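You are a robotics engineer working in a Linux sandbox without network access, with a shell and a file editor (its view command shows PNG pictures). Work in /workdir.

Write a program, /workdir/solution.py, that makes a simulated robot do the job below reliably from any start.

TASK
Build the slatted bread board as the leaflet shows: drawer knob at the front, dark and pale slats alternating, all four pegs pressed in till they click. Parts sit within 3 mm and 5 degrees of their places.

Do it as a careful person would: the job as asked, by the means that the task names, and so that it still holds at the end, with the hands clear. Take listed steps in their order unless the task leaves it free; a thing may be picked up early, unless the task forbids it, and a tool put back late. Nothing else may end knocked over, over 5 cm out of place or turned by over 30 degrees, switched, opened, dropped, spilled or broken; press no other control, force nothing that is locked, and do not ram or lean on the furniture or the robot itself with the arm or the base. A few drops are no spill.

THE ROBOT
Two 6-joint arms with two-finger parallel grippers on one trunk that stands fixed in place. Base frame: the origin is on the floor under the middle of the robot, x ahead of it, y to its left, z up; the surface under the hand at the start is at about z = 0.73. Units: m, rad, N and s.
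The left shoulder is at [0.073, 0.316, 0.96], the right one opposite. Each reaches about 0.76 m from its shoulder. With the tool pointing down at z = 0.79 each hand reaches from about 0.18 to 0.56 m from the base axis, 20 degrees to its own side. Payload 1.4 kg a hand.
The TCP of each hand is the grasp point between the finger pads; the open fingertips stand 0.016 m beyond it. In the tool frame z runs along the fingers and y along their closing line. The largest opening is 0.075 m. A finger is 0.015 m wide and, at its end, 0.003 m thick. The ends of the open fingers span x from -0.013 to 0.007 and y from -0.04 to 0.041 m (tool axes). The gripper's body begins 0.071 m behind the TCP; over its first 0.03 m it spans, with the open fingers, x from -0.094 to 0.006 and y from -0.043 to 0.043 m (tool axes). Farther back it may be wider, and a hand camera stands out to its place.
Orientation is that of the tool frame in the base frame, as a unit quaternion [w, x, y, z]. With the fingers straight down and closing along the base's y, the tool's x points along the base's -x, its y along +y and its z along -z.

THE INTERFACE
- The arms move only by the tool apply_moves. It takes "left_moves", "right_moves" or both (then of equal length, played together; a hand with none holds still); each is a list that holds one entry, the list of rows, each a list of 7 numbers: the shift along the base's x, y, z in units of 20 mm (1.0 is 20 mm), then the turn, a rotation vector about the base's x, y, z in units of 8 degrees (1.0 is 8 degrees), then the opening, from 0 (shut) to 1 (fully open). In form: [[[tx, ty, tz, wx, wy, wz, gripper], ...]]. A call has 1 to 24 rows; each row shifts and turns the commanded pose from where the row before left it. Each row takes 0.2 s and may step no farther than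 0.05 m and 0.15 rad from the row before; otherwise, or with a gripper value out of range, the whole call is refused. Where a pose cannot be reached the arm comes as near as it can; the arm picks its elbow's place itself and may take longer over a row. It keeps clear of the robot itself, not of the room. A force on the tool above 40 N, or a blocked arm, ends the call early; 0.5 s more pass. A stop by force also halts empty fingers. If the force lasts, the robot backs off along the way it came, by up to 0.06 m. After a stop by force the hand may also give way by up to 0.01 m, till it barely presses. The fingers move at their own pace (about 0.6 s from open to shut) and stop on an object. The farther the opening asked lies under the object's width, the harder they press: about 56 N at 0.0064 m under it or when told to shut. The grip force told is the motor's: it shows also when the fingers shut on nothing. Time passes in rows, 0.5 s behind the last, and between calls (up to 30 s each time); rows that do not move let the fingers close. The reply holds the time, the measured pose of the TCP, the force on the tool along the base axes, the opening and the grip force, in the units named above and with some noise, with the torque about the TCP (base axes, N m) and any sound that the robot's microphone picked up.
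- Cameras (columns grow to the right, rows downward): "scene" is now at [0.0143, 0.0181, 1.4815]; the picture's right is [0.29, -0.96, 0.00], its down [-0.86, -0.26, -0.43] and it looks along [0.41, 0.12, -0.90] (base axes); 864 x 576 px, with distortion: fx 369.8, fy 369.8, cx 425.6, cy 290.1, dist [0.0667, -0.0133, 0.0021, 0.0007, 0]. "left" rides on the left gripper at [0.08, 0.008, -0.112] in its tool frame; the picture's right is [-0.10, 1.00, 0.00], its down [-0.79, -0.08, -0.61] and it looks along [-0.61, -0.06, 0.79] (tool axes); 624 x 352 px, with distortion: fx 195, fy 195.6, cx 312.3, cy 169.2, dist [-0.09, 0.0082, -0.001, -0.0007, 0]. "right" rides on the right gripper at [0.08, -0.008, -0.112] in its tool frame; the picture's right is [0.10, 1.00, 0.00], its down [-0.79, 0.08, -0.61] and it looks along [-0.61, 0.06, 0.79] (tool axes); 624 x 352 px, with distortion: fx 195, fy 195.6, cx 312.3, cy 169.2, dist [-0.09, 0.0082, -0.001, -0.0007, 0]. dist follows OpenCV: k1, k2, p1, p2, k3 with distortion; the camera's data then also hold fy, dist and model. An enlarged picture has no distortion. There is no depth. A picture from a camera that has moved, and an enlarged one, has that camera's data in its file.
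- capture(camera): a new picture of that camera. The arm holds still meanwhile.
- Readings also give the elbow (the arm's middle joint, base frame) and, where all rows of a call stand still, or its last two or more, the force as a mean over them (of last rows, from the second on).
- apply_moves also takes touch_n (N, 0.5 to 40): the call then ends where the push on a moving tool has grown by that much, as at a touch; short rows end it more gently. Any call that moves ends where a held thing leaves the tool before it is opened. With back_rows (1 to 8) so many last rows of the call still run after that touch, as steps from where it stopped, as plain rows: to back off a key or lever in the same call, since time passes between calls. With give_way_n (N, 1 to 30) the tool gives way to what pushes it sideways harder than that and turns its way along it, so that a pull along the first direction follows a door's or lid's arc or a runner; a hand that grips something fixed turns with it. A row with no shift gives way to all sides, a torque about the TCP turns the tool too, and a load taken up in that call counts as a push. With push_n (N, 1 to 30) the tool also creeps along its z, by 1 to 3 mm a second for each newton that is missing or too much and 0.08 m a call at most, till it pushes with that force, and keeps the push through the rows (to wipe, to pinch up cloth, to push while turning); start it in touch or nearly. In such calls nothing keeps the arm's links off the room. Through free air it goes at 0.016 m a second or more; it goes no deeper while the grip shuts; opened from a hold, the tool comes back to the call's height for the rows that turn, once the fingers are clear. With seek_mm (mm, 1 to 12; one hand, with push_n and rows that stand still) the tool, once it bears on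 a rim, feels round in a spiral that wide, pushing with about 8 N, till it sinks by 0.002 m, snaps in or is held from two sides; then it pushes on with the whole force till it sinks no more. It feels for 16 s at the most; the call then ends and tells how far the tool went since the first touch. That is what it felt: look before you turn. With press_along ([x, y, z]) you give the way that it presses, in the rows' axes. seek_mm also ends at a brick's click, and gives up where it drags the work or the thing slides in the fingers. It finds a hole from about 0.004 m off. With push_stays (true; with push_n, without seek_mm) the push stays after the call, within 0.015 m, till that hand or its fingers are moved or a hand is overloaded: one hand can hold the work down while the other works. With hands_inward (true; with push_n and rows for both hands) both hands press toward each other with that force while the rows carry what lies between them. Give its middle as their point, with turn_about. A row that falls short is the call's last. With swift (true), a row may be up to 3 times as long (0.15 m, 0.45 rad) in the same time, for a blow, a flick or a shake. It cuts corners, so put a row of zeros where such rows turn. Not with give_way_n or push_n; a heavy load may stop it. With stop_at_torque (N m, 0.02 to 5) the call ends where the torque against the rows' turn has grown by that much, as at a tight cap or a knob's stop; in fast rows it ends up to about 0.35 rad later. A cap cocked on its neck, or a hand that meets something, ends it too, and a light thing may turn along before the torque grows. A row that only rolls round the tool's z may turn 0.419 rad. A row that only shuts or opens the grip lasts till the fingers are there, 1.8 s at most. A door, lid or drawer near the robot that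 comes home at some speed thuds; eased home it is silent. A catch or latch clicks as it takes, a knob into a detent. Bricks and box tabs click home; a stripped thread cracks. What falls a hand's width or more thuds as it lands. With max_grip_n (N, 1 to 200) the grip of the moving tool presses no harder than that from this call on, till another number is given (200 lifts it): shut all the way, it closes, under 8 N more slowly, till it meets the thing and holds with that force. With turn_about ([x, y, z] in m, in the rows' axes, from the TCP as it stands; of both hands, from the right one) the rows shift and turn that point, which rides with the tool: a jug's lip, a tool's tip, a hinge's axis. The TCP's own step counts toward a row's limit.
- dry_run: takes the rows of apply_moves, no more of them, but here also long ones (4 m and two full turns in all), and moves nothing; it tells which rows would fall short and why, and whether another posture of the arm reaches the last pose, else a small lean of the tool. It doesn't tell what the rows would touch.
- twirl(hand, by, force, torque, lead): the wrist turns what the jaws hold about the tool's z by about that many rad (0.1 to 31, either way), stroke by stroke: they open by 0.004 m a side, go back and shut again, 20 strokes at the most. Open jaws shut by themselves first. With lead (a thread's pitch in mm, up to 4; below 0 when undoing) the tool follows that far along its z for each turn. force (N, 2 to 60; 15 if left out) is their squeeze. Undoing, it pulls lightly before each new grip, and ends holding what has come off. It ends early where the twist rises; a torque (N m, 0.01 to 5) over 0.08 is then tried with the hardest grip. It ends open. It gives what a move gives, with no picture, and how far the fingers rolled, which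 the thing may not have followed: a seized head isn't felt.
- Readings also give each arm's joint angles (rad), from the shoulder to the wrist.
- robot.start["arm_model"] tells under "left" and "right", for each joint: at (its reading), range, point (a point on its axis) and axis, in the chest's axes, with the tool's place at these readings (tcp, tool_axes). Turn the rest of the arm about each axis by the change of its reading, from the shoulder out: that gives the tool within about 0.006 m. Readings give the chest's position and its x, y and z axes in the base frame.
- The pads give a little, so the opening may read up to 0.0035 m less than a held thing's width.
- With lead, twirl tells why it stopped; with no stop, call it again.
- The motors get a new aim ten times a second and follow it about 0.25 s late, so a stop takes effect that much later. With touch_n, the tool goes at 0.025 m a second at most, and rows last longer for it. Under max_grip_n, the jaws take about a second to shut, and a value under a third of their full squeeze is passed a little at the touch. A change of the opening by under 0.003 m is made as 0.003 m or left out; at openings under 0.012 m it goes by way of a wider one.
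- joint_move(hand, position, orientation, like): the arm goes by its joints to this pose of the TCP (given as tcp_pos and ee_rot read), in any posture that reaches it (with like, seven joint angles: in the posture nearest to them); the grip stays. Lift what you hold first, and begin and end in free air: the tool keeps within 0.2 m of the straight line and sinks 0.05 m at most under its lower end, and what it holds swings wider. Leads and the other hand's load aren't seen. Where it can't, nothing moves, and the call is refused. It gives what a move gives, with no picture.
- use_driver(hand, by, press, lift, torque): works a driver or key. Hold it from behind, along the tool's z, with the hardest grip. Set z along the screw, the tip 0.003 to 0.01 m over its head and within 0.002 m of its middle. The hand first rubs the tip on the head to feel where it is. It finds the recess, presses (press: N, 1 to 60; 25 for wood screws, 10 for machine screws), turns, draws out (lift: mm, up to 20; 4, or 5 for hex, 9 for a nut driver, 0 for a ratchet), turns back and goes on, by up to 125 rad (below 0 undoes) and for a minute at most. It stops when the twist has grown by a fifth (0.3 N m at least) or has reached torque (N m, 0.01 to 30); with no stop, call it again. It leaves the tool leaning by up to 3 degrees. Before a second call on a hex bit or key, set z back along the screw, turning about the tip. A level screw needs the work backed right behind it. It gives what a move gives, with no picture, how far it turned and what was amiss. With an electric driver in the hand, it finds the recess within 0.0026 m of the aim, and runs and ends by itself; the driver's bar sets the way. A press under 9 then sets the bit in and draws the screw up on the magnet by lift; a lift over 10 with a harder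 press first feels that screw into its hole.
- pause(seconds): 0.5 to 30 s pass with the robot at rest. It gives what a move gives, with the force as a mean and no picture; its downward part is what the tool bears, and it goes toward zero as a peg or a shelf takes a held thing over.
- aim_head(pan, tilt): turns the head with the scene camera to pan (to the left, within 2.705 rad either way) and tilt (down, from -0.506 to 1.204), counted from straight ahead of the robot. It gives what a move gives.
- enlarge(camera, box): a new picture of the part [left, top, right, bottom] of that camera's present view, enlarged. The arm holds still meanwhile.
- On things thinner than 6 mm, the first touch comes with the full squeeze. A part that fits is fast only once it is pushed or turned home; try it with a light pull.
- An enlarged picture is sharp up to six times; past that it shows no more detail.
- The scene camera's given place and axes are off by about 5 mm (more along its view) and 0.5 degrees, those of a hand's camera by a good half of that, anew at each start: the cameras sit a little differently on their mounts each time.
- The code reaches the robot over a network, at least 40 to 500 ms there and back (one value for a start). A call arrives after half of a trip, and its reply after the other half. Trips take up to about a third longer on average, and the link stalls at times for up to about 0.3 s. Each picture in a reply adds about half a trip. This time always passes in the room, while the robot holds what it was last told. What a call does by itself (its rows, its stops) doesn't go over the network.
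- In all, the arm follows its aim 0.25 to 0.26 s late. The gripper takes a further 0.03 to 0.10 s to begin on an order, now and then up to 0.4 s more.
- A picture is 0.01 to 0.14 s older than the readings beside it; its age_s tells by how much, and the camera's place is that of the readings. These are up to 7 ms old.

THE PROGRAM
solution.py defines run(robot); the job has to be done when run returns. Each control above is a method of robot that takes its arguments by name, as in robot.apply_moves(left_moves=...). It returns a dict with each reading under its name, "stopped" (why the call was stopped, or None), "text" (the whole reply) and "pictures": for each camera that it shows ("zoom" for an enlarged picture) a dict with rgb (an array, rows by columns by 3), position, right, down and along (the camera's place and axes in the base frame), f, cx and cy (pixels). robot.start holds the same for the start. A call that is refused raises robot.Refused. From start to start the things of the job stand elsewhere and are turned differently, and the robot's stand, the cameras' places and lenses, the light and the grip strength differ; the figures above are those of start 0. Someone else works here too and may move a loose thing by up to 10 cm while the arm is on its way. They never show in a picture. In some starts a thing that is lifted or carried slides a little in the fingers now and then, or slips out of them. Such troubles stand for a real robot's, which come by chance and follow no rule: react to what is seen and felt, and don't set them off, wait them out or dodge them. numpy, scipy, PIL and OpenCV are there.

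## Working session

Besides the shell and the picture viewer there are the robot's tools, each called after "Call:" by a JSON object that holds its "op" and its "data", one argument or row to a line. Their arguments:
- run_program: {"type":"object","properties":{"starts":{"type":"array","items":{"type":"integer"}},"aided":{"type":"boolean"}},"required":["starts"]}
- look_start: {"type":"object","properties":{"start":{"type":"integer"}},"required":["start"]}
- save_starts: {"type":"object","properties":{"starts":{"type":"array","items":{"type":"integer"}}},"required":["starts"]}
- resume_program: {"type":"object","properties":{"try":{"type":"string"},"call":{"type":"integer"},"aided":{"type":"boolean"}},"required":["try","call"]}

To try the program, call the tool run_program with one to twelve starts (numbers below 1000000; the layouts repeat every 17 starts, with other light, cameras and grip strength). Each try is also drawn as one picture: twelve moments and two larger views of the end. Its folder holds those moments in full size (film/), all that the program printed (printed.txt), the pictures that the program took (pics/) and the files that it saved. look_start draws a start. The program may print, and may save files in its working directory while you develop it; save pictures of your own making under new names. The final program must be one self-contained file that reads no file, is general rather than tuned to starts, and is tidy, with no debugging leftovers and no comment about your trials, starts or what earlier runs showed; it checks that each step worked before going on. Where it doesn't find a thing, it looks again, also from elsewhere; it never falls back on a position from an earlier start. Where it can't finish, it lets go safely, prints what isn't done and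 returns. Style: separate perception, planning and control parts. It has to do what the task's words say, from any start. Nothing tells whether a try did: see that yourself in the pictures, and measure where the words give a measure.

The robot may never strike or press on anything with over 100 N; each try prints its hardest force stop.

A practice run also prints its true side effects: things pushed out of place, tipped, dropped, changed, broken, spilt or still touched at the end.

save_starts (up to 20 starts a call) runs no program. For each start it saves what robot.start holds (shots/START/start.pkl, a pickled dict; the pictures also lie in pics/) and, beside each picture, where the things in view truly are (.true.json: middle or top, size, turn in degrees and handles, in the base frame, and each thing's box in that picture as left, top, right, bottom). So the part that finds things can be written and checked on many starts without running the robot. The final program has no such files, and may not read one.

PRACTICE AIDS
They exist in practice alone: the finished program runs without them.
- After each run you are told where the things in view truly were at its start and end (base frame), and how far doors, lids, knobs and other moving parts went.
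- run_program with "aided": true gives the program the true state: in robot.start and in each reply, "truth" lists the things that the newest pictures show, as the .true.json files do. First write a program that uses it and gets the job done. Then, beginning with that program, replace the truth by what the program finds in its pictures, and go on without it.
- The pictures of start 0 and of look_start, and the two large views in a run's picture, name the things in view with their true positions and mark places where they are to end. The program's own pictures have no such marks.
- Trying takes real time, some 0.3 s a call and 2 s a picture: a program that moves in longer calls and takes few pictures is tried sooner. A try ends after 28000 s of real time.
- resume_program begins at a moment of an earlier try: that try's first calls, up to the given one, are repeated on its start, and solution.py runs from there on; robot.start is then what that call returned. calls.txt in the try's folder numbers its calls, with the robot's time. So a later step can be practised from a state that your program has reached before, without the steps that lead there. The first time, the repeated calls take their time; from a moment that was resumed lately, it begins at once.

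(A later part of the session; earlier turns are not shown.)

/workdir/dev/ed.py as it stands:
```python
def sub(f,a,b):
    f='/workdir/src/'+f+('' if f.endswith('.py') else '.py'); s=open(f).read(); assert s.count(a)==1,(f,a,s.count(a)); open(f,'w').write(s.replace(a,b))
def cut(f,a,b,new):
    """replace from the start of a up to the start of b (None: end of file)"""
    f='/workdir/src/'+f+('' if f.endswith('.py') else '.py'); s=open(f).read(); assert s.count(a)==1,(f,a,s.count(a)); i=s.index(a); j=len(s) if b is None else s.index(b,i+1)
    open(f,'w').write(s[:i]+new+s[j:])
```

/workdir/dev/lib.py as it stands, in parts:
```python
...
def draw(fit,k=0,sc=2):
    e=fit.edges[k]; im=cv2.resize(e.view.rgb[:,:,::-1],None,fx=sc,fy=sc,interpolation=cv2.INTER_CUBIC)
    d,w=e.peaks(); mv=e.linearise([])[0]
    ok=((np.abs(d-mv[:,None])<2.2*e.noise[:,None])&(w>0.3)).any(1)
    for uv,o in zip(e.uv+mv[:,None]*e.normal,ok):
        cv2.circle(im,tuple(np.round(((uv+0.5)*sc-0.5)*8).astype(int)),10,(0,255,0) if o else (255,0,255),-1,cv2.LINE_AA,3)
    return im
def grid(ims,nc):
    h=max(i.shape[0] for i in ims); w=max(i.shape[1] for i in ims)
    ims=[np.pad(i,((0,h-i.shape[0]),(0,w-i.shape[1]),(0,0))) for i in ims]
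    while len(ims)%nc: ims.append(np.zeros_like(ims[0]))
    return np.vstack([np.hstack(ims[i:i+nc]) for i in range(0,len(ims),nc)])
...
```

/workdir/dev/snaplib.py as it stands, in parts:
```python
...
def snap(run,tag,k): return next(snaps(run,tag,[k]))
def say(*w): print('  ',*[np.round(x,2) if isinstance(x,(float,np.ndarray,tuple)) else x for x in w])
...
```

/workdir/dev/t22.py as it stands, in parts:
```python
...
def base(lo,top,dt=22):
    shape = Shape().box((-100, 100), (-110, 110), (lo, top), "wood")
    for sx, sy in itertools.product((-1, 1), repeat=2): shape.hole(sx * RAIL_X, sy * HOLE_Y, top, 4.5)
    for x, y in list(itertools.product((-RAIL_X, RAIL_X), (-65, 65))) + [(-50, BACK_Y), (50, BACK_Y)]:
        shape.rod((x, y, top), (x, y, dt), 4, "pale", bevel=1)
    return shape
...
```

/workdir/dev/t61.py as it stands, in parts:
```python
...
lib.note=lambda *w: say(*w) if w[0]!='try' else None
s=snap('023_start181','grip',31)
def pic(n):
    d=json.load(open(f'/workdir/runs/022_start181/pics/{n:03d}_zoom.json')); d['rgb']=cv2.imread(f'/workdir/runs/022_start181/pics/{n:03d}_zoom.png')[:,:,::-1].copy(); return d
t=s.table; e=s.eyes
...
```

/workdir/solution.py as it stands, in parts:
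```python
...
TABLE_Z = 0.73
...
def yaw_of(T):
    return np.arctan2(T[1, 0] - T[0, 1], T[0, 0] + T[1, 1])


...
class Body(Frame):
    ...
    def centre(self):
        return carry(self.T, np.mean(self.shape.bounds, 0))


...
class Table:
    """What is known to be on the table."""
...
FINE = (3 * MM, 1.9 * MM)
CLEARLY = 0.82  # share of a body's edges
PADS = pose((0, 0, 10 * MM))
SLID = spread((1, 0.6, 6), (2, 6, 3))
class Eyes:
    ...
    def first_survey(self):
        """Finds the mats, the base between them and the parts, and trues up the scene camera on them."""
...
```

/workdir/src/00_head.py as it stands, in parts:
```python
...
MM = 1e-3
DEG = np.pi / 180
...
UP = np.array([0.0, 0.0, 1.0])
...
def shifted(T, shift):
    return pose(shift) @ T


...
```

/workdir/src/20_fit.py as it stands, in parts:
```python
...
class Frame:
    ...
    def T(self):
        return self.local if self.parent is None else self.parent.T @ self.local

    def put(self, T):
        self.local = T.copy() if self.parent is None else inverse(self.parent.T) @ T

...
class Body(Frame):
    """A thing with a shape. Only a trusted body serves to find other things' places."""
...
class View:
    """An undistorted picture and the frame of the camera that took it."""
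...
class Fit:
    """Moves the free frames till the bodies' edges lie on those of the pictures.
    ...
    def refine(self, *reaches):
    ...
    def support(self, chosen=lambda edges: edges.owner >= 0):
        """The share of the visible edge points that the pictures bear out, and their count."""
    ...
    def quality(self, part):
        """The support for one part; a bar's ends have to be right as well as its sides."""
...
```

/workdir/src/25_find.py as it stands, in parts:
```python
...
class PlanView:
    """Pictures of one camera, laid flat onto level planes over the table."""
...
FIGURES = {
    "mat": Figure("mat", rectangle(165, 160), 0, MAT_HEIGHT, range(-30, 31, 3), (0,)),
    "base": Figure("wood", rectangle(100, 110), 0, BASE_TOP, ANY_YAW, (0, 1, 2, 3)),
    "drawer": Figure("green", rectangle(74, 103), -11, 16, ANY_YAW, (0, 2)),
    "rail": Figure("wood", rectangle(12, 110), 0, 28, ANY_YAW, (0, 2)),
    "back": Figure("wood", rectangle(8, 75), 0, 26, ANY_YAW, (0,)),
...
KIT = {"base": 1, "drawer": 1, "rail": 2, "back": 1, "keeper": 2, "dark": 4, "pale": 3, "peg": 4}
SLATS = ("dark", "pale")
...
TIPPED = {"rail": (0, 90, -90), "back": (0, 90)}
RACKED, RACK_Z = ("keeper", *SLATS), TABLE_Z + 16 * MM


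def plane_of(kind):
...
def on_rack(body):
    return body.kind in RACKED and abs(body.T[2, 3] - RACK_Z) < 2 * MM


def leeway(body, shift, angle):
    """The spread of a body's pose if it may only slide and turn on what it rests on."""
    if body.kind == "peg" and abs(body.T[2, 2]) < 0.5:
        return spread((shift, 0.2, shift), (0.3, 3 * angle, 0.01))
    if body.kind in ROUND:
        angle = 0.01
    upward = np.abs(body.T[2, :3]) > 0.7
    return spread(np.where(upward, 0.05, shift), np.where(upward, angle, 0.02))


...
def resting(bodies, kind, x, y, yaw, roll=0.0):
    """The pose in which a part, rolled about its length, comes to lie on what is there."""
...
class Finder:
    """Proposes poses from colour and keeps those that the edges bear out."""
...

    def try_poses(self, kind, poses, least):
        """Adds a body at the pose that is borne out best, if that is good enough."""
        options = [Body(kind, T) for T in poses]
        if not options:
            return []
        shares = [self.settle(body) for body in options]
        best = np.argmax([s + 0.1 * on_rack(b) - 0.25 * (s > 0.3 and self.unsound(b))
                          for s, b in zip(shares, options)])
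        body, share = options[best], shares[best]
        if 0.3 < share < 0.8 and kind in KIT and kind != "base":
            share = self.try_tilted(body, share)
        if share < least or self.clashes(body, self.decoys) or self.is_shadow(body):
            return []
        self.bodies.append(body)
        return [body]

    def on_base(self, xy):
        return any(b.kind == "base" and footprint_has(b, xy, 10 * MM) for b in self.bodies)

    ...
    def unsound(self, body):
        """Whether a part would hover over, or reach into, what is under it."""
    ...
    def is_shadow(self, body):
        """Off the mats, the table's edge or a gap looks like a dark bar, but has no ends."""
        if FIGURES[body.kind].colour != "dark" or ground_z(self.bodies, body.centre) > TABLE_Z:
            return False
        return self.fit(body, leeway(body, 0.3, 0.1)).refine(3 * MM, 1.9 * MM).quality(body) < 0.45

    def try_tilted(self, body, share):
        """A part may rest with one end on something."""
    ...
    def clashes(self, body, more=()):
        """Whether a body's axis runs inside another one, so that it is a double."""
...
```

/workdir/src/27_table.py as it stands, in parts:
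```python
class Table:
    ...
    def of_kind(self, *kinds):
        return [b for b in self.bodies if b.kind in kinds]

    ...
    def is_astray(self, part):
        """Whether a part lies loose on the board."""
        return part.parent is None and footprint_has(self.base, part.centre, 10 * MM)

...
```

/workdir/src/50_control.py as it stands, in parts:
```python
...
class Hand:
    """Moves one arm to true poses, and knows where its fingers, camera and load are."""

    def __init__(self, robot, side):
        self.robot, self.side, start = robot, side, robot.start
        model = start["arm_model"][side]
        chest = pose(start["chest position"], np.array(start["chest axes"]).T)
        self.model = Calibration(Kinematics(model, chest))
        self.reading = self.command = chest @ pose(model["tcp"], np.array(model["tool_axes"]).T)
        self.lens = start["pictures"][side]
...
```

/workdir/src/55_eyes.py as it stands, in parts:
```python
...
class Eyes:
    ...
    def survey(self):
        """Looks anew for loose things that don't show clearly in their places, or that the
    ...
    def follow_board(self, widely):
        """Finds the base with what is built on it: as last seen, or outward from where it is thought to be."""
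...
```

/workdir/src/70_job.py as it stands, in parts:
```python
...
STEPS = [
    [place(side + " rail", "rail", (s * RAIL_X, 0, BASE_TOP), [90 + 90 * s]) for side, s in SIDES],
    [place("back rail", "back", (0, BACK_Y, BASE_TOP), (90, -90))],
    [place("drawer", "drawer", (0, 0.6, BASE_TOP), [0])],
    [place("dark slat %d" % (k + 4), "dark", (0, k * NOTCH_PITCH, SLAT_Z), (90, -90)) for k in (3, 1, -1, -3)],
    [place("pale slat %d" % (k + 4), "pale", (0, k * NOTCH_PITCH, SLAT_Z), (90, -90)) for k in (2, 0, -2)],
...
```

View /workdir/tmp/t61.png

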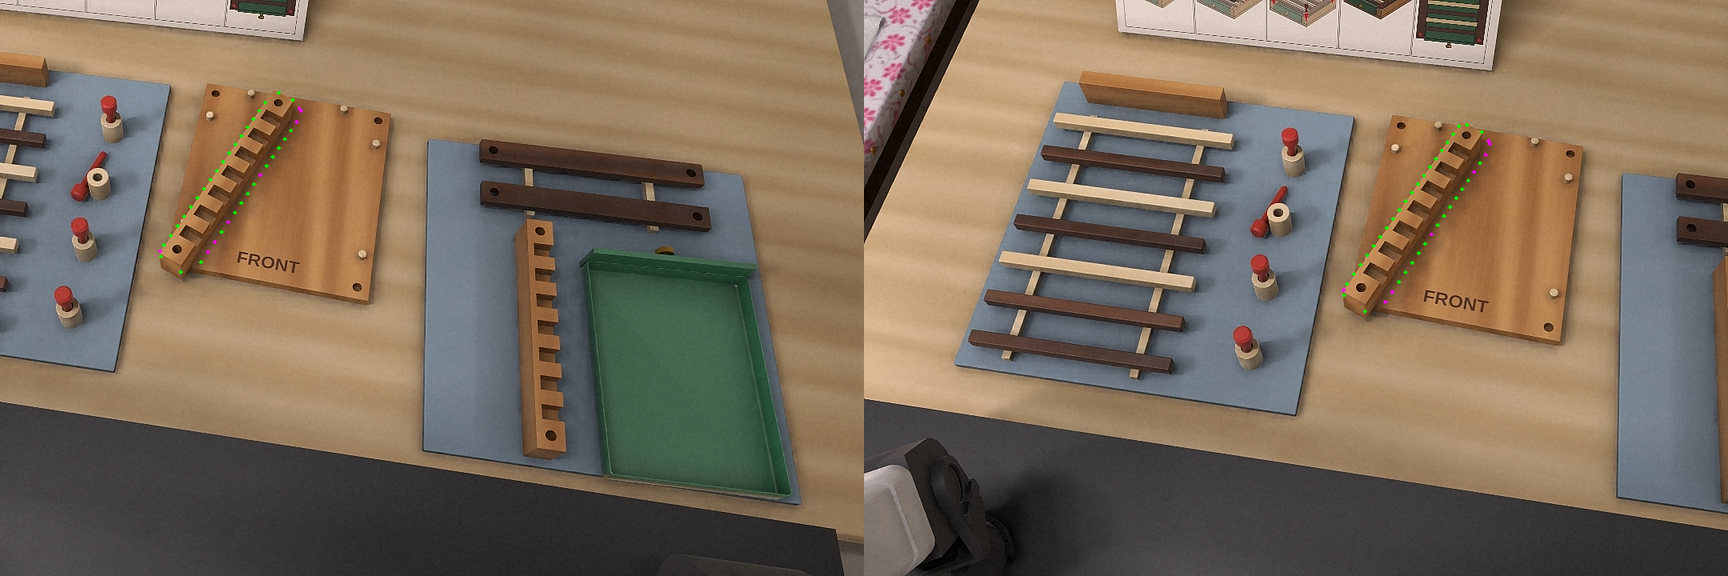

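```bash
cd /workdir/dev; cat > t62.py <<'EOF'
from snaplib import *
import lib,json,traceback
lib.note=lambda *w: say(*w) if w[0]!='try' else None
s=snap('023_start181','grip',31)
def pic(n):
    d=json.load(open(f'/workdir/runs/022_start181/pics/{n:03d}_zoom.json')); d['rgb']=cv2.imread(f'/workdir/runs/022_start181/pics/{n:03d}_zoom.png')[:,:,::-1].copy(); return d
t=s.table; e=s.eyes
rail=s.args[0].part
rail.put(shifted(t.base.T@STEPS[0][1].seats[0],UP*30*MM))
e.board_seen=t.base.T
st=Finder.settle
def settle(self,b):
    c=b.centre; r=st(self,b)
    if r>0.45: say([f.name for f in traceback.extract_stack()[-5:-1]],c/MM,'->',b.centre/MM,np.arctan2(-b.T[0,1],b.T[1,1])/DEG,b.T[2,:3],r,self.unsound(b))
    return r
Finder.settle=settle
e.tiles=[View(pic(n),e.scene) for n in (63,64,65,66)]
print(e.follow_board(True)); e.survey()
r=[r for r in t.of_kind('rail') if t.is_astray(r)][0]; t.bodies.remove(r)
F=Finder(PlanView(e.tiles,*t.area),t.bodies,t.racks)
print('true pose')
ims=[]
for yaw in (-113,67):
    b=Body('rail',resting(t.bodies,'rail',0.440,0.0265,yaw*DEG)); F.settle(b)
    f=Fit([e.tiles[1]],t.bodies+[b],{b:leeway(b,0.3,0.1)},[b]); f.refine(3*MM); ims.append(draw(f,0,2)[100:620,250:850]); print(f.support(),f.quality(b))
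b=r; f=Fit([e.tiles[1]],t.bodies+[b],{b:leeway(b,0.3,0.1)},[b]); f.refine(3*MM); ims.append(draw(f,0,2)[100:620,250:850]); print(f.support(),f.quality(b))
cv2.imwrite('/workdir/tmp/t61.png',grid(ims,3))
EOF
timeout 200 python3 t62.py; sed -n 1,174p ../src/10_shapes.py | grep -n -A32 "def rail"; grep -n "TIPPED" ../src/*.py
```

```text
   board 0.85 [ 0.54  0.7   0.01  0.   -0.    0.06] [0.54 0.7  0.06]
True
   gone rail [  0.09 562.  ] 0 [460.79  63.1  791.03]
   ['survey', 'find_by_outline', 'find_about', 'try_poses'] [447.25   9.12 761.05] -> [440.39  22.7  761.05] 64.79 [-0. -0.  1.] 0.63 False
   ['survey', 'find_by_outline', 'find_about', 'try_poses'] [447.25   9.12 756.05] -> [447.18  21.9  756.05] 66.23 [-1. -0.  0.] 0.79 False
   ['survey', 'find_by_outline', 'find_about', 'try_poses'] [447.25   9.12 756.05] -> [452.72  19.12 756.05] 66.48 [ 1.  0. -0.] 0.48 False
   ['survey', 'find_by_outline', 'find_about', 'try_poses'] [447.25   9.12 756.05] -> [449.6   20.42 756.05] -113.6 [-1. -0. -0.] 0.61 False
   ['survey', 'find_by_outline', 'find_about', 'try_poses'] [447.25   9.12 756.05] -> [446.42  22.18 756.05] -113.99 [1. 0. 0.] 0.51 False
   found rail [447.18  21.9  756.05] 66.23 [-57.3  -0.    0. ]
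true pose
   ['<module>'] [440.    26.5  761.04] -> [441.82  25.88 761.05] -113.35 [0. 0. 1.] 0.79 False
(np.float64(0.7954545454545454), 88) 0.7954545454545454
   ['<module>'] [440.    26.5  761.04] -> [440.42  22.91 761.05] 64.8 [-0. -0.  1.] 0.64 False
(np.float64(0.632183908045977), 87) 0.632183908045977
(np.float64(0.8), 40) 0.8
87:def rail_shape():
88-    """The notches open toward +x."""
89-    floor = RAIL_HEIGHT - NOTCH_DEPTH
90-    shape = Shape().box((-12, 12), (-110, 110), (0, floor), "wood")
91-    shape.box((-12, NOTCH_END), (-110, 110), (floor, RAIL_HEIGHT), "wood")
92-    walls = [k * NOTCH_PITCH + s * NOTCH_WIDTH / 2 for k in range(-3, 4) for s in (-1, 1)]
93-    for ys in np.reshape([-110] + walls + [110], (-1, 2)):
94-        shape.box((NOTCH_END, 12), ys, (floor, RAIL_HEIGHT), "wood")
95-    return shape.hole(0, -HOLE_Y, RAIL_HEIGHT, 4.5).hole(0, HOLE_Y, RAIL_HEIGHT, 4.5)
96-
97-
98-def drawer_shape():
99-    """The origin is that of the drawer's place on the base; the knob points to -y."""
100-    shape = Shape().box((-74.5, 74.5), (-115.5, -110), (0, 34), "green")
101-    shape.box((-74.4, 74.4), (-110, 93), (0, 1.5), "green", outline=False)
102-    for xs, ys in (((-74.4, -73), (-110, 93)), ((73, 74.4), (-110, 93)),
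103-                   ((-74.4, 74.4), (91.6, 93)), ((-74.4, 74.4), (-110, -107))):
104-        shape.box(xs, ys, (1.5, 17.5), "green", outline=False)
105-    for x, y, z in ((74.4, 93, 17.5), (73, 91.6, 1.5)):
106-        path = np.array([(-x, -106, z), (-x, y, z), (x, y, z), (x, -106, z)]) * MM
107-        shape.lines += list(zip(path, path[1:]))
108-    shape.rod((0, -115.5, 16), (0, -122, 16), 3, "brass", outline=False)
109-    return shape.rod((0, -122, 16), (0, -130, 16), 7, "brass", bevel=1.5)
110-
111-
112-def keeper_shape():
113-    shape = Shape().box((-12, 12), (-110, 110), (0, KEEPER_HEIGHT), "dark")
114-    return shape.hole(0, -HOLE_Y, KEEPER_HEIGHT, 4.5).hole(0, HOLE_Y, KEEPER_HEIGHT, 4.5)
115-
116-
117-def peg_shape():
118-    """The origin is at the tip."""
119-    shape = Shape().rod((0, 0, PEG_SHAFT), (0, 0, 0), 4, "red", bevel=1.5)
../src/25_find.py:146:TIPPED = {"rail": (0, 90, -90), "back": (0, 90)}
../src/25_find.py:253:                          for roll in TIPPED.get(kind, (0,))]
../src/25_find.py:292:        if kind in TIPPED or kind == "drawer" or (kind in RACKED and self.racks):
../src/25_find.py:293:            rolls = TIPPED.get(kind, (0,)) if self.racks else (0,)
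```

View /workdir/tmp/t61.png

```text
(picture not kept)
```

```bash
cd /workdir; cat src/10_shapes.py; sed -n 175,345p src/55_eyes.py
```

```text
# ---------------------------------------------------------------------------
# Shapes of the kit and of the gripper (mm; z up from the underside)
# ---------------------------------------------------------------------------

COLOURS = {
    "table": (185, 160, 115), "wood": (180, 122, 70), "mat": (108, 130, 158),
    "green": (66, 122, 85), "dark": (78, 52, 46), "pale": (218, 202, 165),
    "red": (172, 42, 38), "hole": (45, 28, 18), "brass": (160, 120, 35),
    "robot": (48, 48, 52), "paper": (215, 213, 210),
}


class Shape:
    """A union of convex solids, with the lines and circles that outline it."""

    def __init__(self):
        self.solids, self.pieces, self.lines, self.rings, self.tubes = [], [], [], [], []
        self.corners, self.blocks = np.zeros((0, 3)), np.zeros((0, 2, 3))

    def hull(self, points, colour):
        points = np.array(points, float) * MM
        planes = np.unique(ConvexHull(points).equations.round(7), axis=0)
        self.solids.append((planes, np.array(COLOURS[colour], float),
                            points.min(0), points.max(0)))
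        self.pieces.append(points)
        self.corners = np.vstack([self.corners, points])
        self.bounds = self.corners.min(0), self.corners.max(0)
        self.blocks = np.vstack([self.blocks, [[points.min(0), points.max(0)]]])
        return self

    def skin(self, step):
        """Points about step apart all over the surface."""
        points = []
        for piece in self.pieces:
            for a, b, c in piece[ConvexHull(piece).simplices]:
                n = int(np.linalg.norm([b - a, c - a, c - b], axis=1).max() / step * 1.5) + 1
                i, j = np.nonzero(np.add.outer(np.arange(n + 1), np.arange(n + 1)) <= n)
                points.append(a + np.outer(i, b - a) / n + np.outer(j, c - a) / n)
        points = np.vstack(points)
        first = np.unique(np.rint(points / step), axis=0, return_index=True)[1]
        return np.vstack([points[first]] + [p for p in self.pieces if len(p) <= 8])

    def box(self, xs, ys, zs, colour, outline=True):
        corners = np.array(list(itertools.product(xs, ys, zs)), float)
        if outline:
            self.lines += [(a * MM, b * MM) for a, b in itertools.combinations(corners, 2)
                           if (a != b).sum() == 1]
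        return self.hull(corners, colour)

    def rod(self, foot, top, radius, colour, bevel=0.0, outline=True):
        foot, top = np.array(foot, float), np.array(top, float)
        axis = unit(top - foot)
        across = aligning(UP, axis)[:, :2]
        angles = np.arange(16) * np.pi / 8
        circle = np.c_[np.cos(angles), np.sin(angles)] @ across.T * 1.01
        levels = [(foot, radius), (top - axis * bevel, radius), (top, radius - bevel)]
        if outline:
            self.rings += [(c * MM, across, r * MM) for c, r in levels[:2]]
            self.tubes.append((foot * MM, (top - axis * bevel) * MM, radius * MM))
        return self.hull(np.vstack([c + circle * r for c, r in levels]), colour)

    def hole(self, x, y, z, radius):
        self.rings.append((np.array([x, y, z]) * MM, np.eye(3)[:, :2], radius * MM))
        return self.rod((x, y, z - 1), (x, y, z + 0.02), radius, "hole", outline=False)


BASE_TOP, DOWEL_HEIGHT, RAIL_HEIGHT, KEEPER_HEIGHT = 14, 8, 34, 9
MAT_HEIGHT, HOLDER_HEIGHT = 8, 30
RAIL_X, HOLE_Y, BACK_Y = 88, 98, 102
NOTCH_PITCH, NOTCH_WIDTH, NOTCH_DEPTH, NOTCH_END = 26, 12.8, 12, -6.5
PEG_SHAFT, PEG_LENGTH = 50, 62
RAIL_TOP = BASE_TOP + RAIL_HEIGHT
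SLAT_Z, KEEPER_TOP = RAIL_TOP - NOTCH_DEPTH, RAIL_TOP + KEEPER_HEIGHT
PEG_Z = KEEPER_TOP - PEG_SHAFT


def base_shape():
    shape = Shape().box((-100, 100), (-110, 110), (2, BASE_TOP), "wood")
    for sx, sy in itertools.product((-1, 1), repeat=2):
        shape.hole(sx * RAIL_X, sy * HOLE_Y, BASE_TOP, 4.5)
    dowels = list(itertools.product((-RAIL_X, RAIL_X), (-65, 65))) + [(-50, BACK_Y), (50, BACK_Y)]
    for x, y in dowels:
        shape.rod((x, y, BASE_TOP), (x, y, BASE_TOP + DOWEL_HEIGHT), 4, "pale", bevel=1)
    return shape


def rail_shape():
    """The notches open toward +x."""
    floor = RAIL_HEIGHT - NOTCH_DEPTH
    shape = Shape().box((-12, 12), (-110, 110), (0, floor), "wood")
    shape.box((-12, NOTCH_END), (-110, 110), (floor, RAIL_HEIGHT), "wood")
    walls = [k * NOTCH_PITCH + s * NOTCH_WIDTH / 2 for k in range(-3, 4) for s in (-1, 1)]
    for ys in np.reshape([-110] + walls + [110], (-1, 2)):
        shape.box((NOTCH_END, 12), ys, (floor, RAIL_HEIGHT), "wood")
    return shape.hole(0, -HOLE_Y, RAIL_HEIGHT, 4.5).hole(0, HOLE_Y, RAIL_HEIGHT, 4.5)


def drawer_shape():
    """The origin is that of the drawer's place on the base; the knob points to -y."""
    shape = Shape().box((-74.5, 74.5), (-115.5, -110), (0, 34), "green")
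    shape.box((-74.4, 74.4), (-110, 93), (0, 1.5), "green", outline=False)
    for xs, ys in (((-74.4, -73), (-110, 93)), ((73, 74.4), (-110, 93)),
                   ((-74.4, 74.4), (91.6, 93)), ((-74.4, 74.4), (-110, -107))):
        shape.box(xs, ys, (1.5, 17.5), "green", outline=False)
    for x, y, z in ((74.4, 93, 17.5), (73, 91.6, 1.5)):
        path = np.array([(-x, -106, z), (-x, y, z), (x, y, z), (x, -106, z)]) * MM
        shape.lines += list(zip(path, path[1:]))
    shape.rod((0, -115.5, 16), (0, -122, 16), 3, "brass", outline=False)
    return shape.rod((0, -122, 16), (0, -130, 16), 7, "brass", bevel=1.5)


def keeper_shape():
    shape = Shape().box((-12, 12), (-110, 110), (0, KEEPER_HEIGHT), "dark")
    return shape.hole(0, -HOLE_Y, KEEPER_HEIGHT, 4.5).hole(0, HOLE_Y, KEEPER_HEIGHT, 4.5)


def peg_shape():
    """The origin is at the tip."""
    shape = Shape().rod((0, 0, PEG_SHAFT), (0, 0, 0), 4, "red", bevel=1.5)
    return shape.rod((0, 0, PEG_SHAFT), (0, 0, PEG_LENGTH), 8, "red", bevel=1.5)


def holder_shape(with_peg=False):
    shape = peg_shape() if with_peg else Shape()
    return shape.rod((0, 0, 0), (0, 0, HOLDER_HEIGHT), 10, "pale").hole(0, 0, HOLDER_HEIGHT, 4.5)


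def slat_shape(colour):
    return Shape().box((-6, 6), (-94, 94), (0, 12), colour)


SHAPES = {
    "base": base_shape(),
    "rail": rail_shape(),
    "back": Shape().box((-8, 8), (-75.5, 75.5), (0, RAIL_HEIGHT), "wood"),
    "drawer": drawer_shape(),
    "dark": slat_shape("dark"),
    "pale": slat_shape("pale"),
    "keeper": keeper_shape(),
    "peg": peg_shape(),
    "mat": Shape().box((-165, 165), (-160, 160), (0, MAT_HEIGHT), "mat"),
    "holder": holder_shape(),
    "full holder": holder_shape(with_peg=True),
}
ROUND = ("peg", "holder", "full holder")


def finger_shape(side):
    """A finger in the tool's axes, with its pad on y = 0."""
    def level(z, far, thick):
        return np.array([(x, side * y, z) for x in (far, 6.5) for y in (0, thick)], float)

    levels = [level(15.5, -5.3, 2.5), level(-11.5, -28.7, 7.6), level(-53, -72, 24.5),
              level(-68, -94, 24.5)]
    shape = Shape()
    for lower, upper in zip(levels, levels[1:]):
        shape.hull(np.vstack([lower, upper]), "robot")
    tip, knee, shin = (points * MM for points in levels[:3])
    shape.lines = [(tip[0], knee[0]), (tip[0], tip[2]), (tip[2], tip[3]), (tip[3], knee[3]),
                   (knee[3], shin[3])]
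    return shape


def palm_shape():
    shape = Shape().box((-94, 8), (-45, 45), (-75, -60), "robot", outline=False)
    shape.box((-80, -8), (-55, 55), (-103, -70), "robot", outline=False)
    return shape.rod((-44, 0, -100), (-44, 0, -250), 34, "robot", outline=False)


FINGERS = {side: finger_shape(side) for side in (-1, 1)}
PALM = palm_shape()
CAMERA_ARM = Shape().box((0, 106), (-22, 22), (-135, -98), "robot")


        note("try", share)
        return share, found

    def fit(self, hand, view, free, measured=None):
        return Fit([view], self.table.bodies + hand.bodies, free, measured)

    def look(self, hand, box=WIDE_VIEW, without=(), bent=False):
        """Takes a picture and finds the hand's place from what it shows.

        An arm that bears on something is bent: the picture then tells nothing about its joints.
        """
        view = hand.picture(box)
        anchors = [b for b in self.table.bodies if b.trusted and b is not hand.load
                   and b not in without and view.shows(b.probes).any()]
        doubt = 1.3 * hand.model.doubt(hand.reading) + (spread(2, 0.8) if bent else spread(0.6, 0.1))
        options = []
        for widening in (1, 2.5, 6):
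            wider = np.minimum(widening * doubt, np.maximum(2.5 * doubt, spread(8, 2)))
            reach = np.clip(5 * wider[:3].max(), 8 * MM, 40 * MM)
            fit = self.fit(hand, view, {hand.frame: wider}, anchors)
            share, count = fit.search(reach, 1200 if reach < 20 * MM else 3000).refine(
                *[8 * MM] * int(reach > 20 * MM), 4 * MM, *FINE).support()
            merit = share * (count > 15) - 0.1 * (widening > 1 and hand.calibrated)
            options.append((merit, wider, hand.frame.local))
            if merit <= 0.55:  # dev
                note("look?", share, count, fit.strayed() / spread(1, 1))
            fit.undo()
            if count <= 15 and hand.calibrated and widening == 1:
                return view
            if merit > 0.55:
                break
        merit, doubt, found = max(options, key=lambda option: option[0])
        if merit < 0.45:
            if box is not WIDE_VIEW:
                return view
            hand.model.loosen(4)
            raise Setback("the %s camera doesn't show what it should" % hand.side)
        hand.frame.local = found
        roots = dict.fromkeys(b.chain()[-1] for b in anchors)
        free = {b: leeway(b, 1.5 if b is self.table.base else 1, 0.3) for b in roots}
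        fit = self.fit(hand, view, {hand.frame: doubt, **free}, anchors).refine(*FINE)
        seen = hand.frame.T
        fit.undo()
        if not bent:
            hand.model.update(hand.reading, seen, fit.covariance[:6, :6])
        hand.frame.local = seen if bent else hand.model.true(hand.reading)
        return view

    def close_box(self, hand, points):
        """The part of a hand camera's picture that holds some points."""
        uv = View(hand.lens, hand.camera).project(points)[0]
        middle, size = (uv.min(0) + uv.max(0)) / 2, np.array(hand.lens["rgb"].shape[1::-1])
        half = np.clip((np.ptp(uv, axis=0) / size).max() + 0.1, 0.4, 0.8) * size / 2
        middle = np.clip(middle, half, size - half)
        return np.r_[middle - half, middle + half].tolist()

    def find_fingers(self, hand):
        """Measures where the hand's camera sits against the open fingertips, and trues up the arm anew."""
        view, seen = hand.picture(TIP_VIEW), hand.camera.T
        tips = Frame(hand.frame.T)
        fingers = [Body("finger", f.local, tips, f.shape) for f in hand.fingers.values()]
        fit = Fit([view], self.table.bodies + fingers, {tips: spread(6, 0.02)}, fingers)
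        share = fit.search(18 * MM, 3000).refine(3 * MM, 1.5 * MM, 0.8 * MM).support()[0]
        note("fingers", hand.side, share, fit.strayed()[:3] / MM)
        if share > 0.65:
            hand.camera.local = inverse(tips.T) @ seen
            hand.model = Calibration(hand.model.kinematics)
            hand.model.update(hand.reading, tips.T, np.diag(spread(3, 0.7) ** 2))
            hand.calibrated = True
            self.look(hand)

    def find_part(self, hand, view, part, doubt, others=()):
        """Fits a part, with what rides on it, to a hand's picture; tells if that bears it out."""
        fit = Fit([view, *others], self.table.bodies + hand.bodies, {part: doubt},
                  [b for b in self.table.bodies if b is part or (b.trusted and part in b.chain())])
        reach = np.clip(3 * doubt[:3].max() + 0.2 * doubt[3:].max(), 6 * MM, 25 * MM)
        quality, nearby = fit.refine(4 * MM, *FINE).quality(part), part.local
        fit.undo()
        farther = fit.search(reach, 800).refine(4 * MM, *FINE).quality(part)
        if farther > quality + 0.05:
            quality = farther
        else:
            part.local = nearby
        note("seen", part.kind, quality, farther, fit.strayed() / spread(1, 1))
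        if quality < 0.38:
            fit.undo()
        return quality >= 0.38

    def mind_neighbours(self, hand, view):
        """Makes sure that the loose things near a hand are where they are thought to be."""
        for body in self.table.loose(*GRIPS):
            distance = np.linalg.norm((body.probes - hand.frame.T[:3, 3])[:, :2], axis=1).min()
            if distance < 0.16 and body not in self.doubted and view.shows(body.probes).any():
                fit = self.fit(hand, view, {body: leeway(body, 1.5, 0.7)}, [body])
                share, count = fit.refine(4 * MM, *FINE).support()
                fit.undo()
                if share < 0.3 and count >= 12:
                    self.doubted.append(body)
                    raise Setback("a %s has been moved" % body.kind)

    def second_view(self, hand):
        """The board and a hand's load from the scene camera, trued up on the board as it is known."""
        board = self.table.board()
        points = np.vstack([self.table.base.corners, hand.load.corners + (0.03, 0, 0)])[:, :2]
        view = self.scene_view(points.min(0) - 0.01, points.max(0) + 0.01)
        view.frame = Frame(self.scene.T)
        fit = Fit([view], self.table.bodies + hand.bodies + [hand.arm()],
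                  {view.frame: spread(2, 0.02)}, [body for body in board if body.trusted])
        share = fit.search(7 * MM, 400).refine(*FINE).support()[0]
        note("second", fit.support(), fit.strayed()[:3] / MM)
        return [view] if share > 0.45 else []

    def refit(self, hand, views, part):
        """Measures a part of the board in pictures where a hand and its arm may hide some of it."""
        fit = Fit(views, self.table.bodies + hand.bodies + [hand.arm()], {part: leeway(part, 1.5, 0.5)}, [part])
        share = fit.search(6 * MM, 400).refine(4 * MM, *FINE).support()[0]
        note("refit", fit.support(), fit.strayed()[[0, 1, 5]] / spread(1, 1)[[0, 1, 5]])
        if share < 0.5:
            fit.undo()

    def find_load(self, hand, views, doubt):
        """Measures how a part lies in the hand; doubt is along it, across it and upward.

        If the pictures bear that out poorly, the part may have slid down or swung between
        the pads. Tells whether they leave it believable that the part is where it is put.
        """
        part, closing = hand.load, hand.frame.T[:3, 1]
        along = unit(np.cross(closing, UP))
        hold = Frame(PADS, hand.frame)
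        hold.put(pose(hold.T[:3, 3], np.c_[along, closing, np.cross(along, closing)]))
        part.ride_on(hold)
        before = hold.local
        bodies = self.table.bodies + hand.bodies + [hand.arm()]
        fit = Fit(views, bodies, {hold: doubt}, [part])
        reach = max(2.5 * doubt[:3].max() + 0.2 * doubt[4], 5 * MM)
        share, count = fit.search(reach, 1200).refine(4 * MM, *FINE).support()
        best = hold.local if share > 0.3 else before
        note("held", share, [len(e.uv) for e in fit.edges], offset(before, hold.local) / spread(1, 1))
        if share < 0.7:
            hold.local = before @ pose(UP * -5 * MM)
            fit = Fit(views, bodies, {hold: SLID}, [part]).search(25 * MM, 3000)
            if_slid = fit.refine(8 * MM, 4 * MM, *FINE).support()[0]
            note("slid?", if_slid, [len(e.uv) for e in fit.edges], offset(before, hold.local) / spread(1, 1))
            if if_slid > max(share + 0.15, share + 16 / max(count, 1), 0.55):
                best, share = hold.local, if_slid
        hold.local = best
        part.ride_on(hand.frame)
        return share > 0.25 or count < 40

    def find_depth(self, peg, views, others=()):
        """Finds how deep a peg stands in its hole; gives the share of its edges that is borne out."""
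        def fit_at(z, lean):
            peg.local[2, 3] = z
            fit = Fit(views, self.table.bodies + list(others),
                      {peg: spread((0.7, 0.7, 1.2), (lean, lean, 0.01))}, [peg])
            if lean > 1:
                fit.search(5 * MM, 300)
            share, count = fit.refine(*FINE).support()
            found = peg.local[2, 3]
            fit.undo()
            return share * count / (count + 3) - 0.15 * (lean > 1), found

        options = [fit_at(peg.local[2, 3], 2.5)]
        options += [fit_at(z * MM, 0.01) for z in range(PEG_Z, RAIL_TOP + 6, 3)]
        share, peg.local[2, 3] = max(options)
        note("depth", share, peg.local[:3, 3] / MM)
        return share
```

```bash
cd /workdir/dev; cat > _e.py <<'EOF'
from ed import *
sub('25_find', '''        options = [Body(kind, T) for T in poses]
        if not options:
            return []
        shares = [self.settle(body) for body in options]
        best = np.argmax([s + 0.1 * on_rack(b) - 0.25 * (s > 0.3 and self.unsound(b))
                          for s, b in zip(shares, options)])
        body, share = options[best], shares[best]
        if 0.3 < share < 0.8 and kind in KIT and kind != "base":
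            share = self.try_tilted(body, share)
        if share < least or self.clashes(body, self.decoys) or self.is_shadow(body):
            return []
        self.bodies.append(body)
        return [body]
''', '''        poses = list(poses)
        if not poses:
            return []
        body, share = self.best_of(kind, poses)
        if kind in TIPPED and 0.45 < share < CLEARLY:
            heading = np.arctan2(-body.T[0, 1], body.T[1, 1])
            upright = [resting(self.bodies + self.racks, kind, *body.centre[:2], heading + quarter * np.pi / 2)
                       for quarter in FIGURES[kind].quarters]
            body, share = self.best_of(kind, [body.T] + upright)
        if 0.3 < share < 0.8 and kind in KIT and kind != "base" and not is_tipped(body):
            share = self.try_tilted(body, share)
        if share < least or self.clashes(body, self.decoys) or self.is_shadow(body):
            return []
        self.bodies.append(body)
        return [body]

    def best_of(self, kind, poses):
        """The body that fits best from some rough poses, and how well.

        A rail on its side counts for less: it shows few edges, and a shadow may pass for one.
        """
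        bodies = [Body(kind, T) for T in poses]
        shares = [self.settle(body) - 0.17 * is_tipped(body) for body in bodies]
        best = np.argmax([s + 0.1 * on_rack(b) - 0.25 * (s > 0.3 and self.unsound(b))
                          for s, b in zip(shares, bodies)])
        return bodies[best], shares[best]
''')
sub('25_find', '''def leeway(body, shift, angle):''', '''def is_tipped(body):
    return body.kind in TIPPED and body.T[2, 2] < 0.5


def leeway(body, shift, angle):''')
sub('25_find', '''RACKED, RACK_Z = ("keeper", *SLATS), TABLE_Z + 16 * MM
''', '''RACKED, RACK_Z = ("keeper", *SLATS), TABLE_Z + 16 * MM
CLEARLY = 0.82  # share of a body's edges
''')
sub('55_eyes', '''CLEARLY = 0.82  # share of a body's edges
''', '')
EOF
python3 _e.py; awk 'length>112' ../src/25_find.py; timeout 100 python3 t61.py
cat > t63.py <<'EOF'
# first survey on the saved pictures of run 022, and rails / back rails dropped from the model in later snapshots
from snaplib import *
import lib,json
lib.note=lambda *w: None
class R:
    def __init__(s,run): s.run=run; s.f=sorted(glob.glob(f'/workdir/runs/{run}/pics/*_zoom.png'))
    def pic(s,f):
        d=json.load(open(f[:-3]+'json')); d['rgb']=cv2.imread(f)[:,:,::-1].copy(); return d
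    def aim_head(s,**k): pass
    def capture(s,**k): return {'pictures':{'scene':s.pic(sorted(glob.glob(f'/workdir/runs/{s.run}/pics/*_scene.png'))[1])}}
    def enlarge(s,**k): return {'pictures':{'zoom':s.pic(s.f.pop(0))}}
for n in range(176,186):
    t0=time.time(); t=Table(); e=Eyes(R(f'022_start{n}'),[],t); e.aim_head(0,0); ok=e.first_survey()
    print(n,ok,len(t.bodies),[(b.kind,*np.round(b.centre/MM).astype(int).tolist(),round(yaw_of(b.T)/DEG)) for b in t.of_kind('rail','back')],'%.0f s'%(time.time()-t0),flush=True)
EOF
(timeout 300 python3 t63.py > t63.txt 2>&1 &) ; cp ../bak/solution_022.py ../solution.py
```

```text
   base [455.14 -27.69 730.03] -93.42
   board 0.85 [ 0.54  0.7   0.01  0.   -0.    0.06] [0.54 0.7  0.06]
True
   gone rail [  0.09 562.  ] 0 [460.79  63.1  791.03]
   found rail [441.82  25.88 761.05] -113.35 [ 0.   0.  57.3]
   rail [ 325.05 -274.84  755.02] -89.9 [0. 0. 1.] False
   rail [441.82  25.88 761.05] -113.35 [0. 0. 1.] True
Traceback (most recent call last):
  File "/workdir/dev/t61.py", line 19, in <module>
    m=s.planner.move_for([part],t.base.T@sp.seats); say(sp.name,m and (m.cost,m.hand.side,m.rest is not None))
                                                    ~~~^^^^^^^^^^^^^^^^^^^^^^^^^^^^^^^^^^^^^^^^^^^^^^^^^^^^^^^
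  File "/workdir/dev/snaplib.py", line 26, in say
    def say(*w): print('  ',*[np.round(x,2) if isinstance(x,(float,np.ndarray,tuple)) else x for x in w])
                              ~~~~~~~~^^^^^
    return _wrapfunc(a, 'round', decimals=decimals, out=out)
    return _wrapit(obj, method, *args, **kwds)
    result = getattr(arr, method)(*args, **kwds)
numpy._core._exceptions._UFuncNoLoopError: ufunc 'multiply' did not contain a loop with signature matching types (dtype('<U32'), dtype('float64')) -> None
```

Call:
{"op": "run_program", "data": {
  "starts": [181],
  "aided": true
}}

```text
start 181: the program ran to its end; ended at 1137 s after 675 calls; force stops 0; side effects: none; picture: runs/024_start181/film.png
truly, at the start (base frame, m): bread board base middle [0.453, -0.024, 0.741], turned -93.0 degrees; notched rail middle [0.323, -0.205, 0.755], turned -90.0 degrees; notched rail middle [0.323, -0.271, 0.755], turned -90.0 degrees; back rail middle [0.548, 0.32, 0.755], turned -90.0 degrees; crumb drawer middle [0.317, -0.397, 0.755], turned 92.0 degrees; dark slat middle [0.258, 0.32, 0.752], turned -90.0 degrees; pale slat middle [0.422, 0.32, 0.752], turned -90.0 degrees; dark slat middle [0.299, 0.32, 0.752], turned -90.0 degrees; pale slat middle [0.34, 0.32, 0.752], turned -90.0 degrees; dark slat middle [0.381, 0.32, 0.752], turned -90.0 degrees; pale slat middle [0.504, 0.32, 0.752], turned -90.0 degrees; dark slat middle [0.463, 0.32, 0.752], turned -90.0 degrees; keeper strip middle [0.47, -0.332, 0.75], turned 0.0 degrees; keeper strip middle [0.52, -0.332, 0.75], turned 0.0 degrees; locking peg middle [0.28, 0.16, 0.769], turned -90.0 degrees; locking peg middle [0.35, 0.16, 0.769], turned -90.0 degrees
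truly, at the end (base frame, m): bread board base middle [0.396, -0.031, 0.741], turned -92.0 degrees; notched rail middle [0.398, 0.057, 0.761], turned -91.0 degrees; notched rail middle [0.393, -0.119, 0.761], turned 88.0 degrees; back rail middle [0.498, -0.033, 0.761], turned 89.0 degrees; crumb drawer middle [0.377, -0.031, 0.761], turned -92.0 degrees; dark slat middle [0.474, -0.032, 0.772], turned 88.0 degrees; pale slat middle [0.396, -0.031, 0.772], turned -92.0 degrees; dark slat middle [0.422, -0.031, 0.772], turned -92.0 degrees; pale slat middle [0.448, -0.033, 0.772], turned 88.0 degrees; dark slat middle [0.37, -0.031, 0.772], turned -92.0 degrees; pale slat middle [0.344, -0.03, 0.772], turned -92.0 degrees; dark slat middle [0.318, -0.028, 0.772], turned -92.0 degrees; keeper strip middle [0.394, -0.118, 0.782], turned -92.0 degrees; keeper strip middle [0.398, 0.057, 0.782], turned 89.0 degrees; locking peg middle [0.496, 0.055, 0.768], turned -61.0 degrees; locking peg middle [0.492, -0.121, 0.768], turned -93.0 degrees
The bread board is built, and all four pegs have clicked.
```

```bash
cd /workdir/dev; cat t63.txt; echo; sed -n 44,62p ../runs/024_start181/calls.txt | tr '\n' ';'; cmp ../solution.py ../runs/022_start176/solution.py && echo same; cat > t64.py <<'EOF'
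# old against new try_poses on first surveys (saved pictures) : how often is the outcome different
from snaplib import *
import lib,json,textwrap
lib.note=lambda *w: None
old=open('/workdir/bak/src_022/25_find.py').read()
a=old.index('    def try_poses('); b=old.index('    def on_base')
ns=dict(lib.__dict__); exec(textwrap.dedent(old[a:b]),ns); OLD=ns['try_poses']; NEW=Finder.try_poses
stat=[0,0]
def both(self,kind,poses,least):
    poses=list(poses)
    if kind not in TIPPED: return NEW(self,kind,poses,least)
    o=OLD(self,kind,poses,least)
    for b in o: self.bodies.remove(b)
    n=NEW(self,kind,poses,least); stat[0]+=1
    if len(o)!=len(n) or (o and np.abs(o[0].T-n[0].T).max()>1e-9):
        stat[1]+=1; f=lambda L:[(np.round(b.centre/MM,1).tolist(),round(np.arctan2(-b.T[0,1],b.T[1,1])/DEG,1),np.round(b.T[2,:3],2).tolist()) for b in L]
        print('   differs',kind,f(o),'->',f(n),flush=True)
    return n
Finder.try_poses=both
class R:
    def __init__(s,run): s.run=run; s.f=sorted(glob.glob(f'/workdir/runs/{run}/pics/*_zoom.png'))
    def pic(s,f):
        d=json.load(open(f[:-3]+'json')); d['rgb']=cv2.imread(f)[:,:,::-1].copy(); return d
    def aim_head(s,**k): pass
    def capture(s,**k): return {'pictures':{'scene':s.pic(sorted(glob.glob(f'/workdir/runs/{s.run}/pics/*_scene.png'))[1])}}
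    def enlarge(s,**k): return {'pictures':{'zoom':s.pic(s.f.pop(0))}}
for run in sys.argv[1:]:
    run=os.path.basename(run)
    try:
        t=Table(); e=Eyes(R(run),[],t); e.aim_head(0,0); ok=e.first_survey(); print(run,ok,len(t.bodies),stat,flush=True)
    except Exception as x: print(run,'skipped',repr(x)[:60])
EOF
(timeout 400 python3 t64.py ../runs/022_* > t64a.txt 2>&1 &); timeout 400 python3 t64.py ../runs/021_* > t64b.txt 2>&1; sleep 5; cat t64a.txt t64b.txt
```

```text
176 True 24 [('rail', 396, -219, 755, -94), ('rail', 319, -45, 752, -179), ('back', 595, 373, 755, 0)] 17 s
177 True 24 [('rail', 392, -58, 755, -90), ('rail', 392, -124, 755, -90), ('back', 603, 477, 755, 0)] 15 s
178 True 24 [('rail', 358, -168, 755, -95), ('rail', 263, 14, 752, 1), ('back', 553, 424, 755, 0)] 14 s
179 True 24 [('rail', 357, -173, 755, -90), ('rail', 264, 72, 747, 179), ('back', 554, 416, 755, 0)] 13 s
180 True 24 [('rail', 377, -147, 755, -90), ('rail', 376, -213, 755, -91), ('back', 602, 364, 755, -1)] 17 s
181 True 24 [('rail', 324, -209, 755, -90), ('rail', 325, -275, 755, -90), ('back', 552, 316, 755, 0)] 18 s
182 True 24 [('rail', 326, -100, 755, -90), ('rail', 326, -166, 755, -90), ('back', 545, 419, 755, 0)] 16 s
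183 True 24 [('rail', 436, -208, 755, -86), ('rail', 440, -274, 755, -86), ('back', 656, 329, 755, 1)] 16 s
184 True 24 [('rail', 349, -159, 755, -91), ('rail', 351, -93, 755, -91), ('back', 543, 424, 755, -1)] 15 s
185 True 24 [('rail', 338, -152, 755, -92), ('rail', 336, -218, 755, -92), ('back', 555, 376, 755, 1)] 17 s

44 88.8 s apply_moves;45 90.5 s apply_moves;46 92.7 s apply_moves;47 92.9 s enlarge;48 95.0 s apply_moves;49 95.2 s enlarge;50 97.5 s apply_moves;51 98.6 s apply_moves;52 100.6 s apply_moves;53 100.8 s enlarge;54 108.5 s apply_moves;55 108.7 s enlarge;56 109.7 s enlarge;57 111.4 s apply_moves;58 112.4 s apply_moves;59 112.6 s enlarge;60 113.4 s enlarge;61 114.7 s apply_moves;62 115.7 s apply_moves;same
   differs rail [([318.9, -45.3, 752.0], np.float64(-178.9), [-0.0, 0.04, 1.0])] -> [([318.9, -45.3, 752.0], np.float64(-178.9), [0.0, 0.04, 1.0])]
022_start176 True 24 [3, 1]
022_start177 True 24 [6, 1]
022_start178 True 24 [9, 1]
022_start179 True 24 [12, 1]
022_start180 True 24 [15, 1]
022_start181 True 24 [18, 1]
022_start182 True 24 [21, 1]
022_start183 True 24 [24, 1]
022_start184 True 24 [27, 1]
022_start185 True 24 [30, 1]
021_start164 True 24 [3, 0]
021_start165 True 24 [6, 0]
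021_start166 True 24 [9, 0]
021_start167 True 24 [12, 0]
021_start168 True 24 [15, 0]
021_start169 True 24 [18, 0]
   differs rail [([358.9, -2.7, 755.0], np.float64(-91.8), [0.0, 0.0, 1.0])] -> [([358.9, -2.6, 755.0], np.float64(-91.8), [0.0, 0.0, 1.0])]
021_start170 True 24 [21, 1]
   differs rail [([262.6, 78.1, 747.0], np.float64(162.3), [0.0, -0.0, 1.0])] -> [([262.6, 78.1, 747.0], np.float64(162.3), [0.0, -0.0, 1.0])]
021_start171 True 24 [24, 2]
021_start172 True 24 [27, 2]
021_start173 True 24 [30, 2]
021_start174 True 24 [33, 2]
021_start175 True 24 [36, 2]
```

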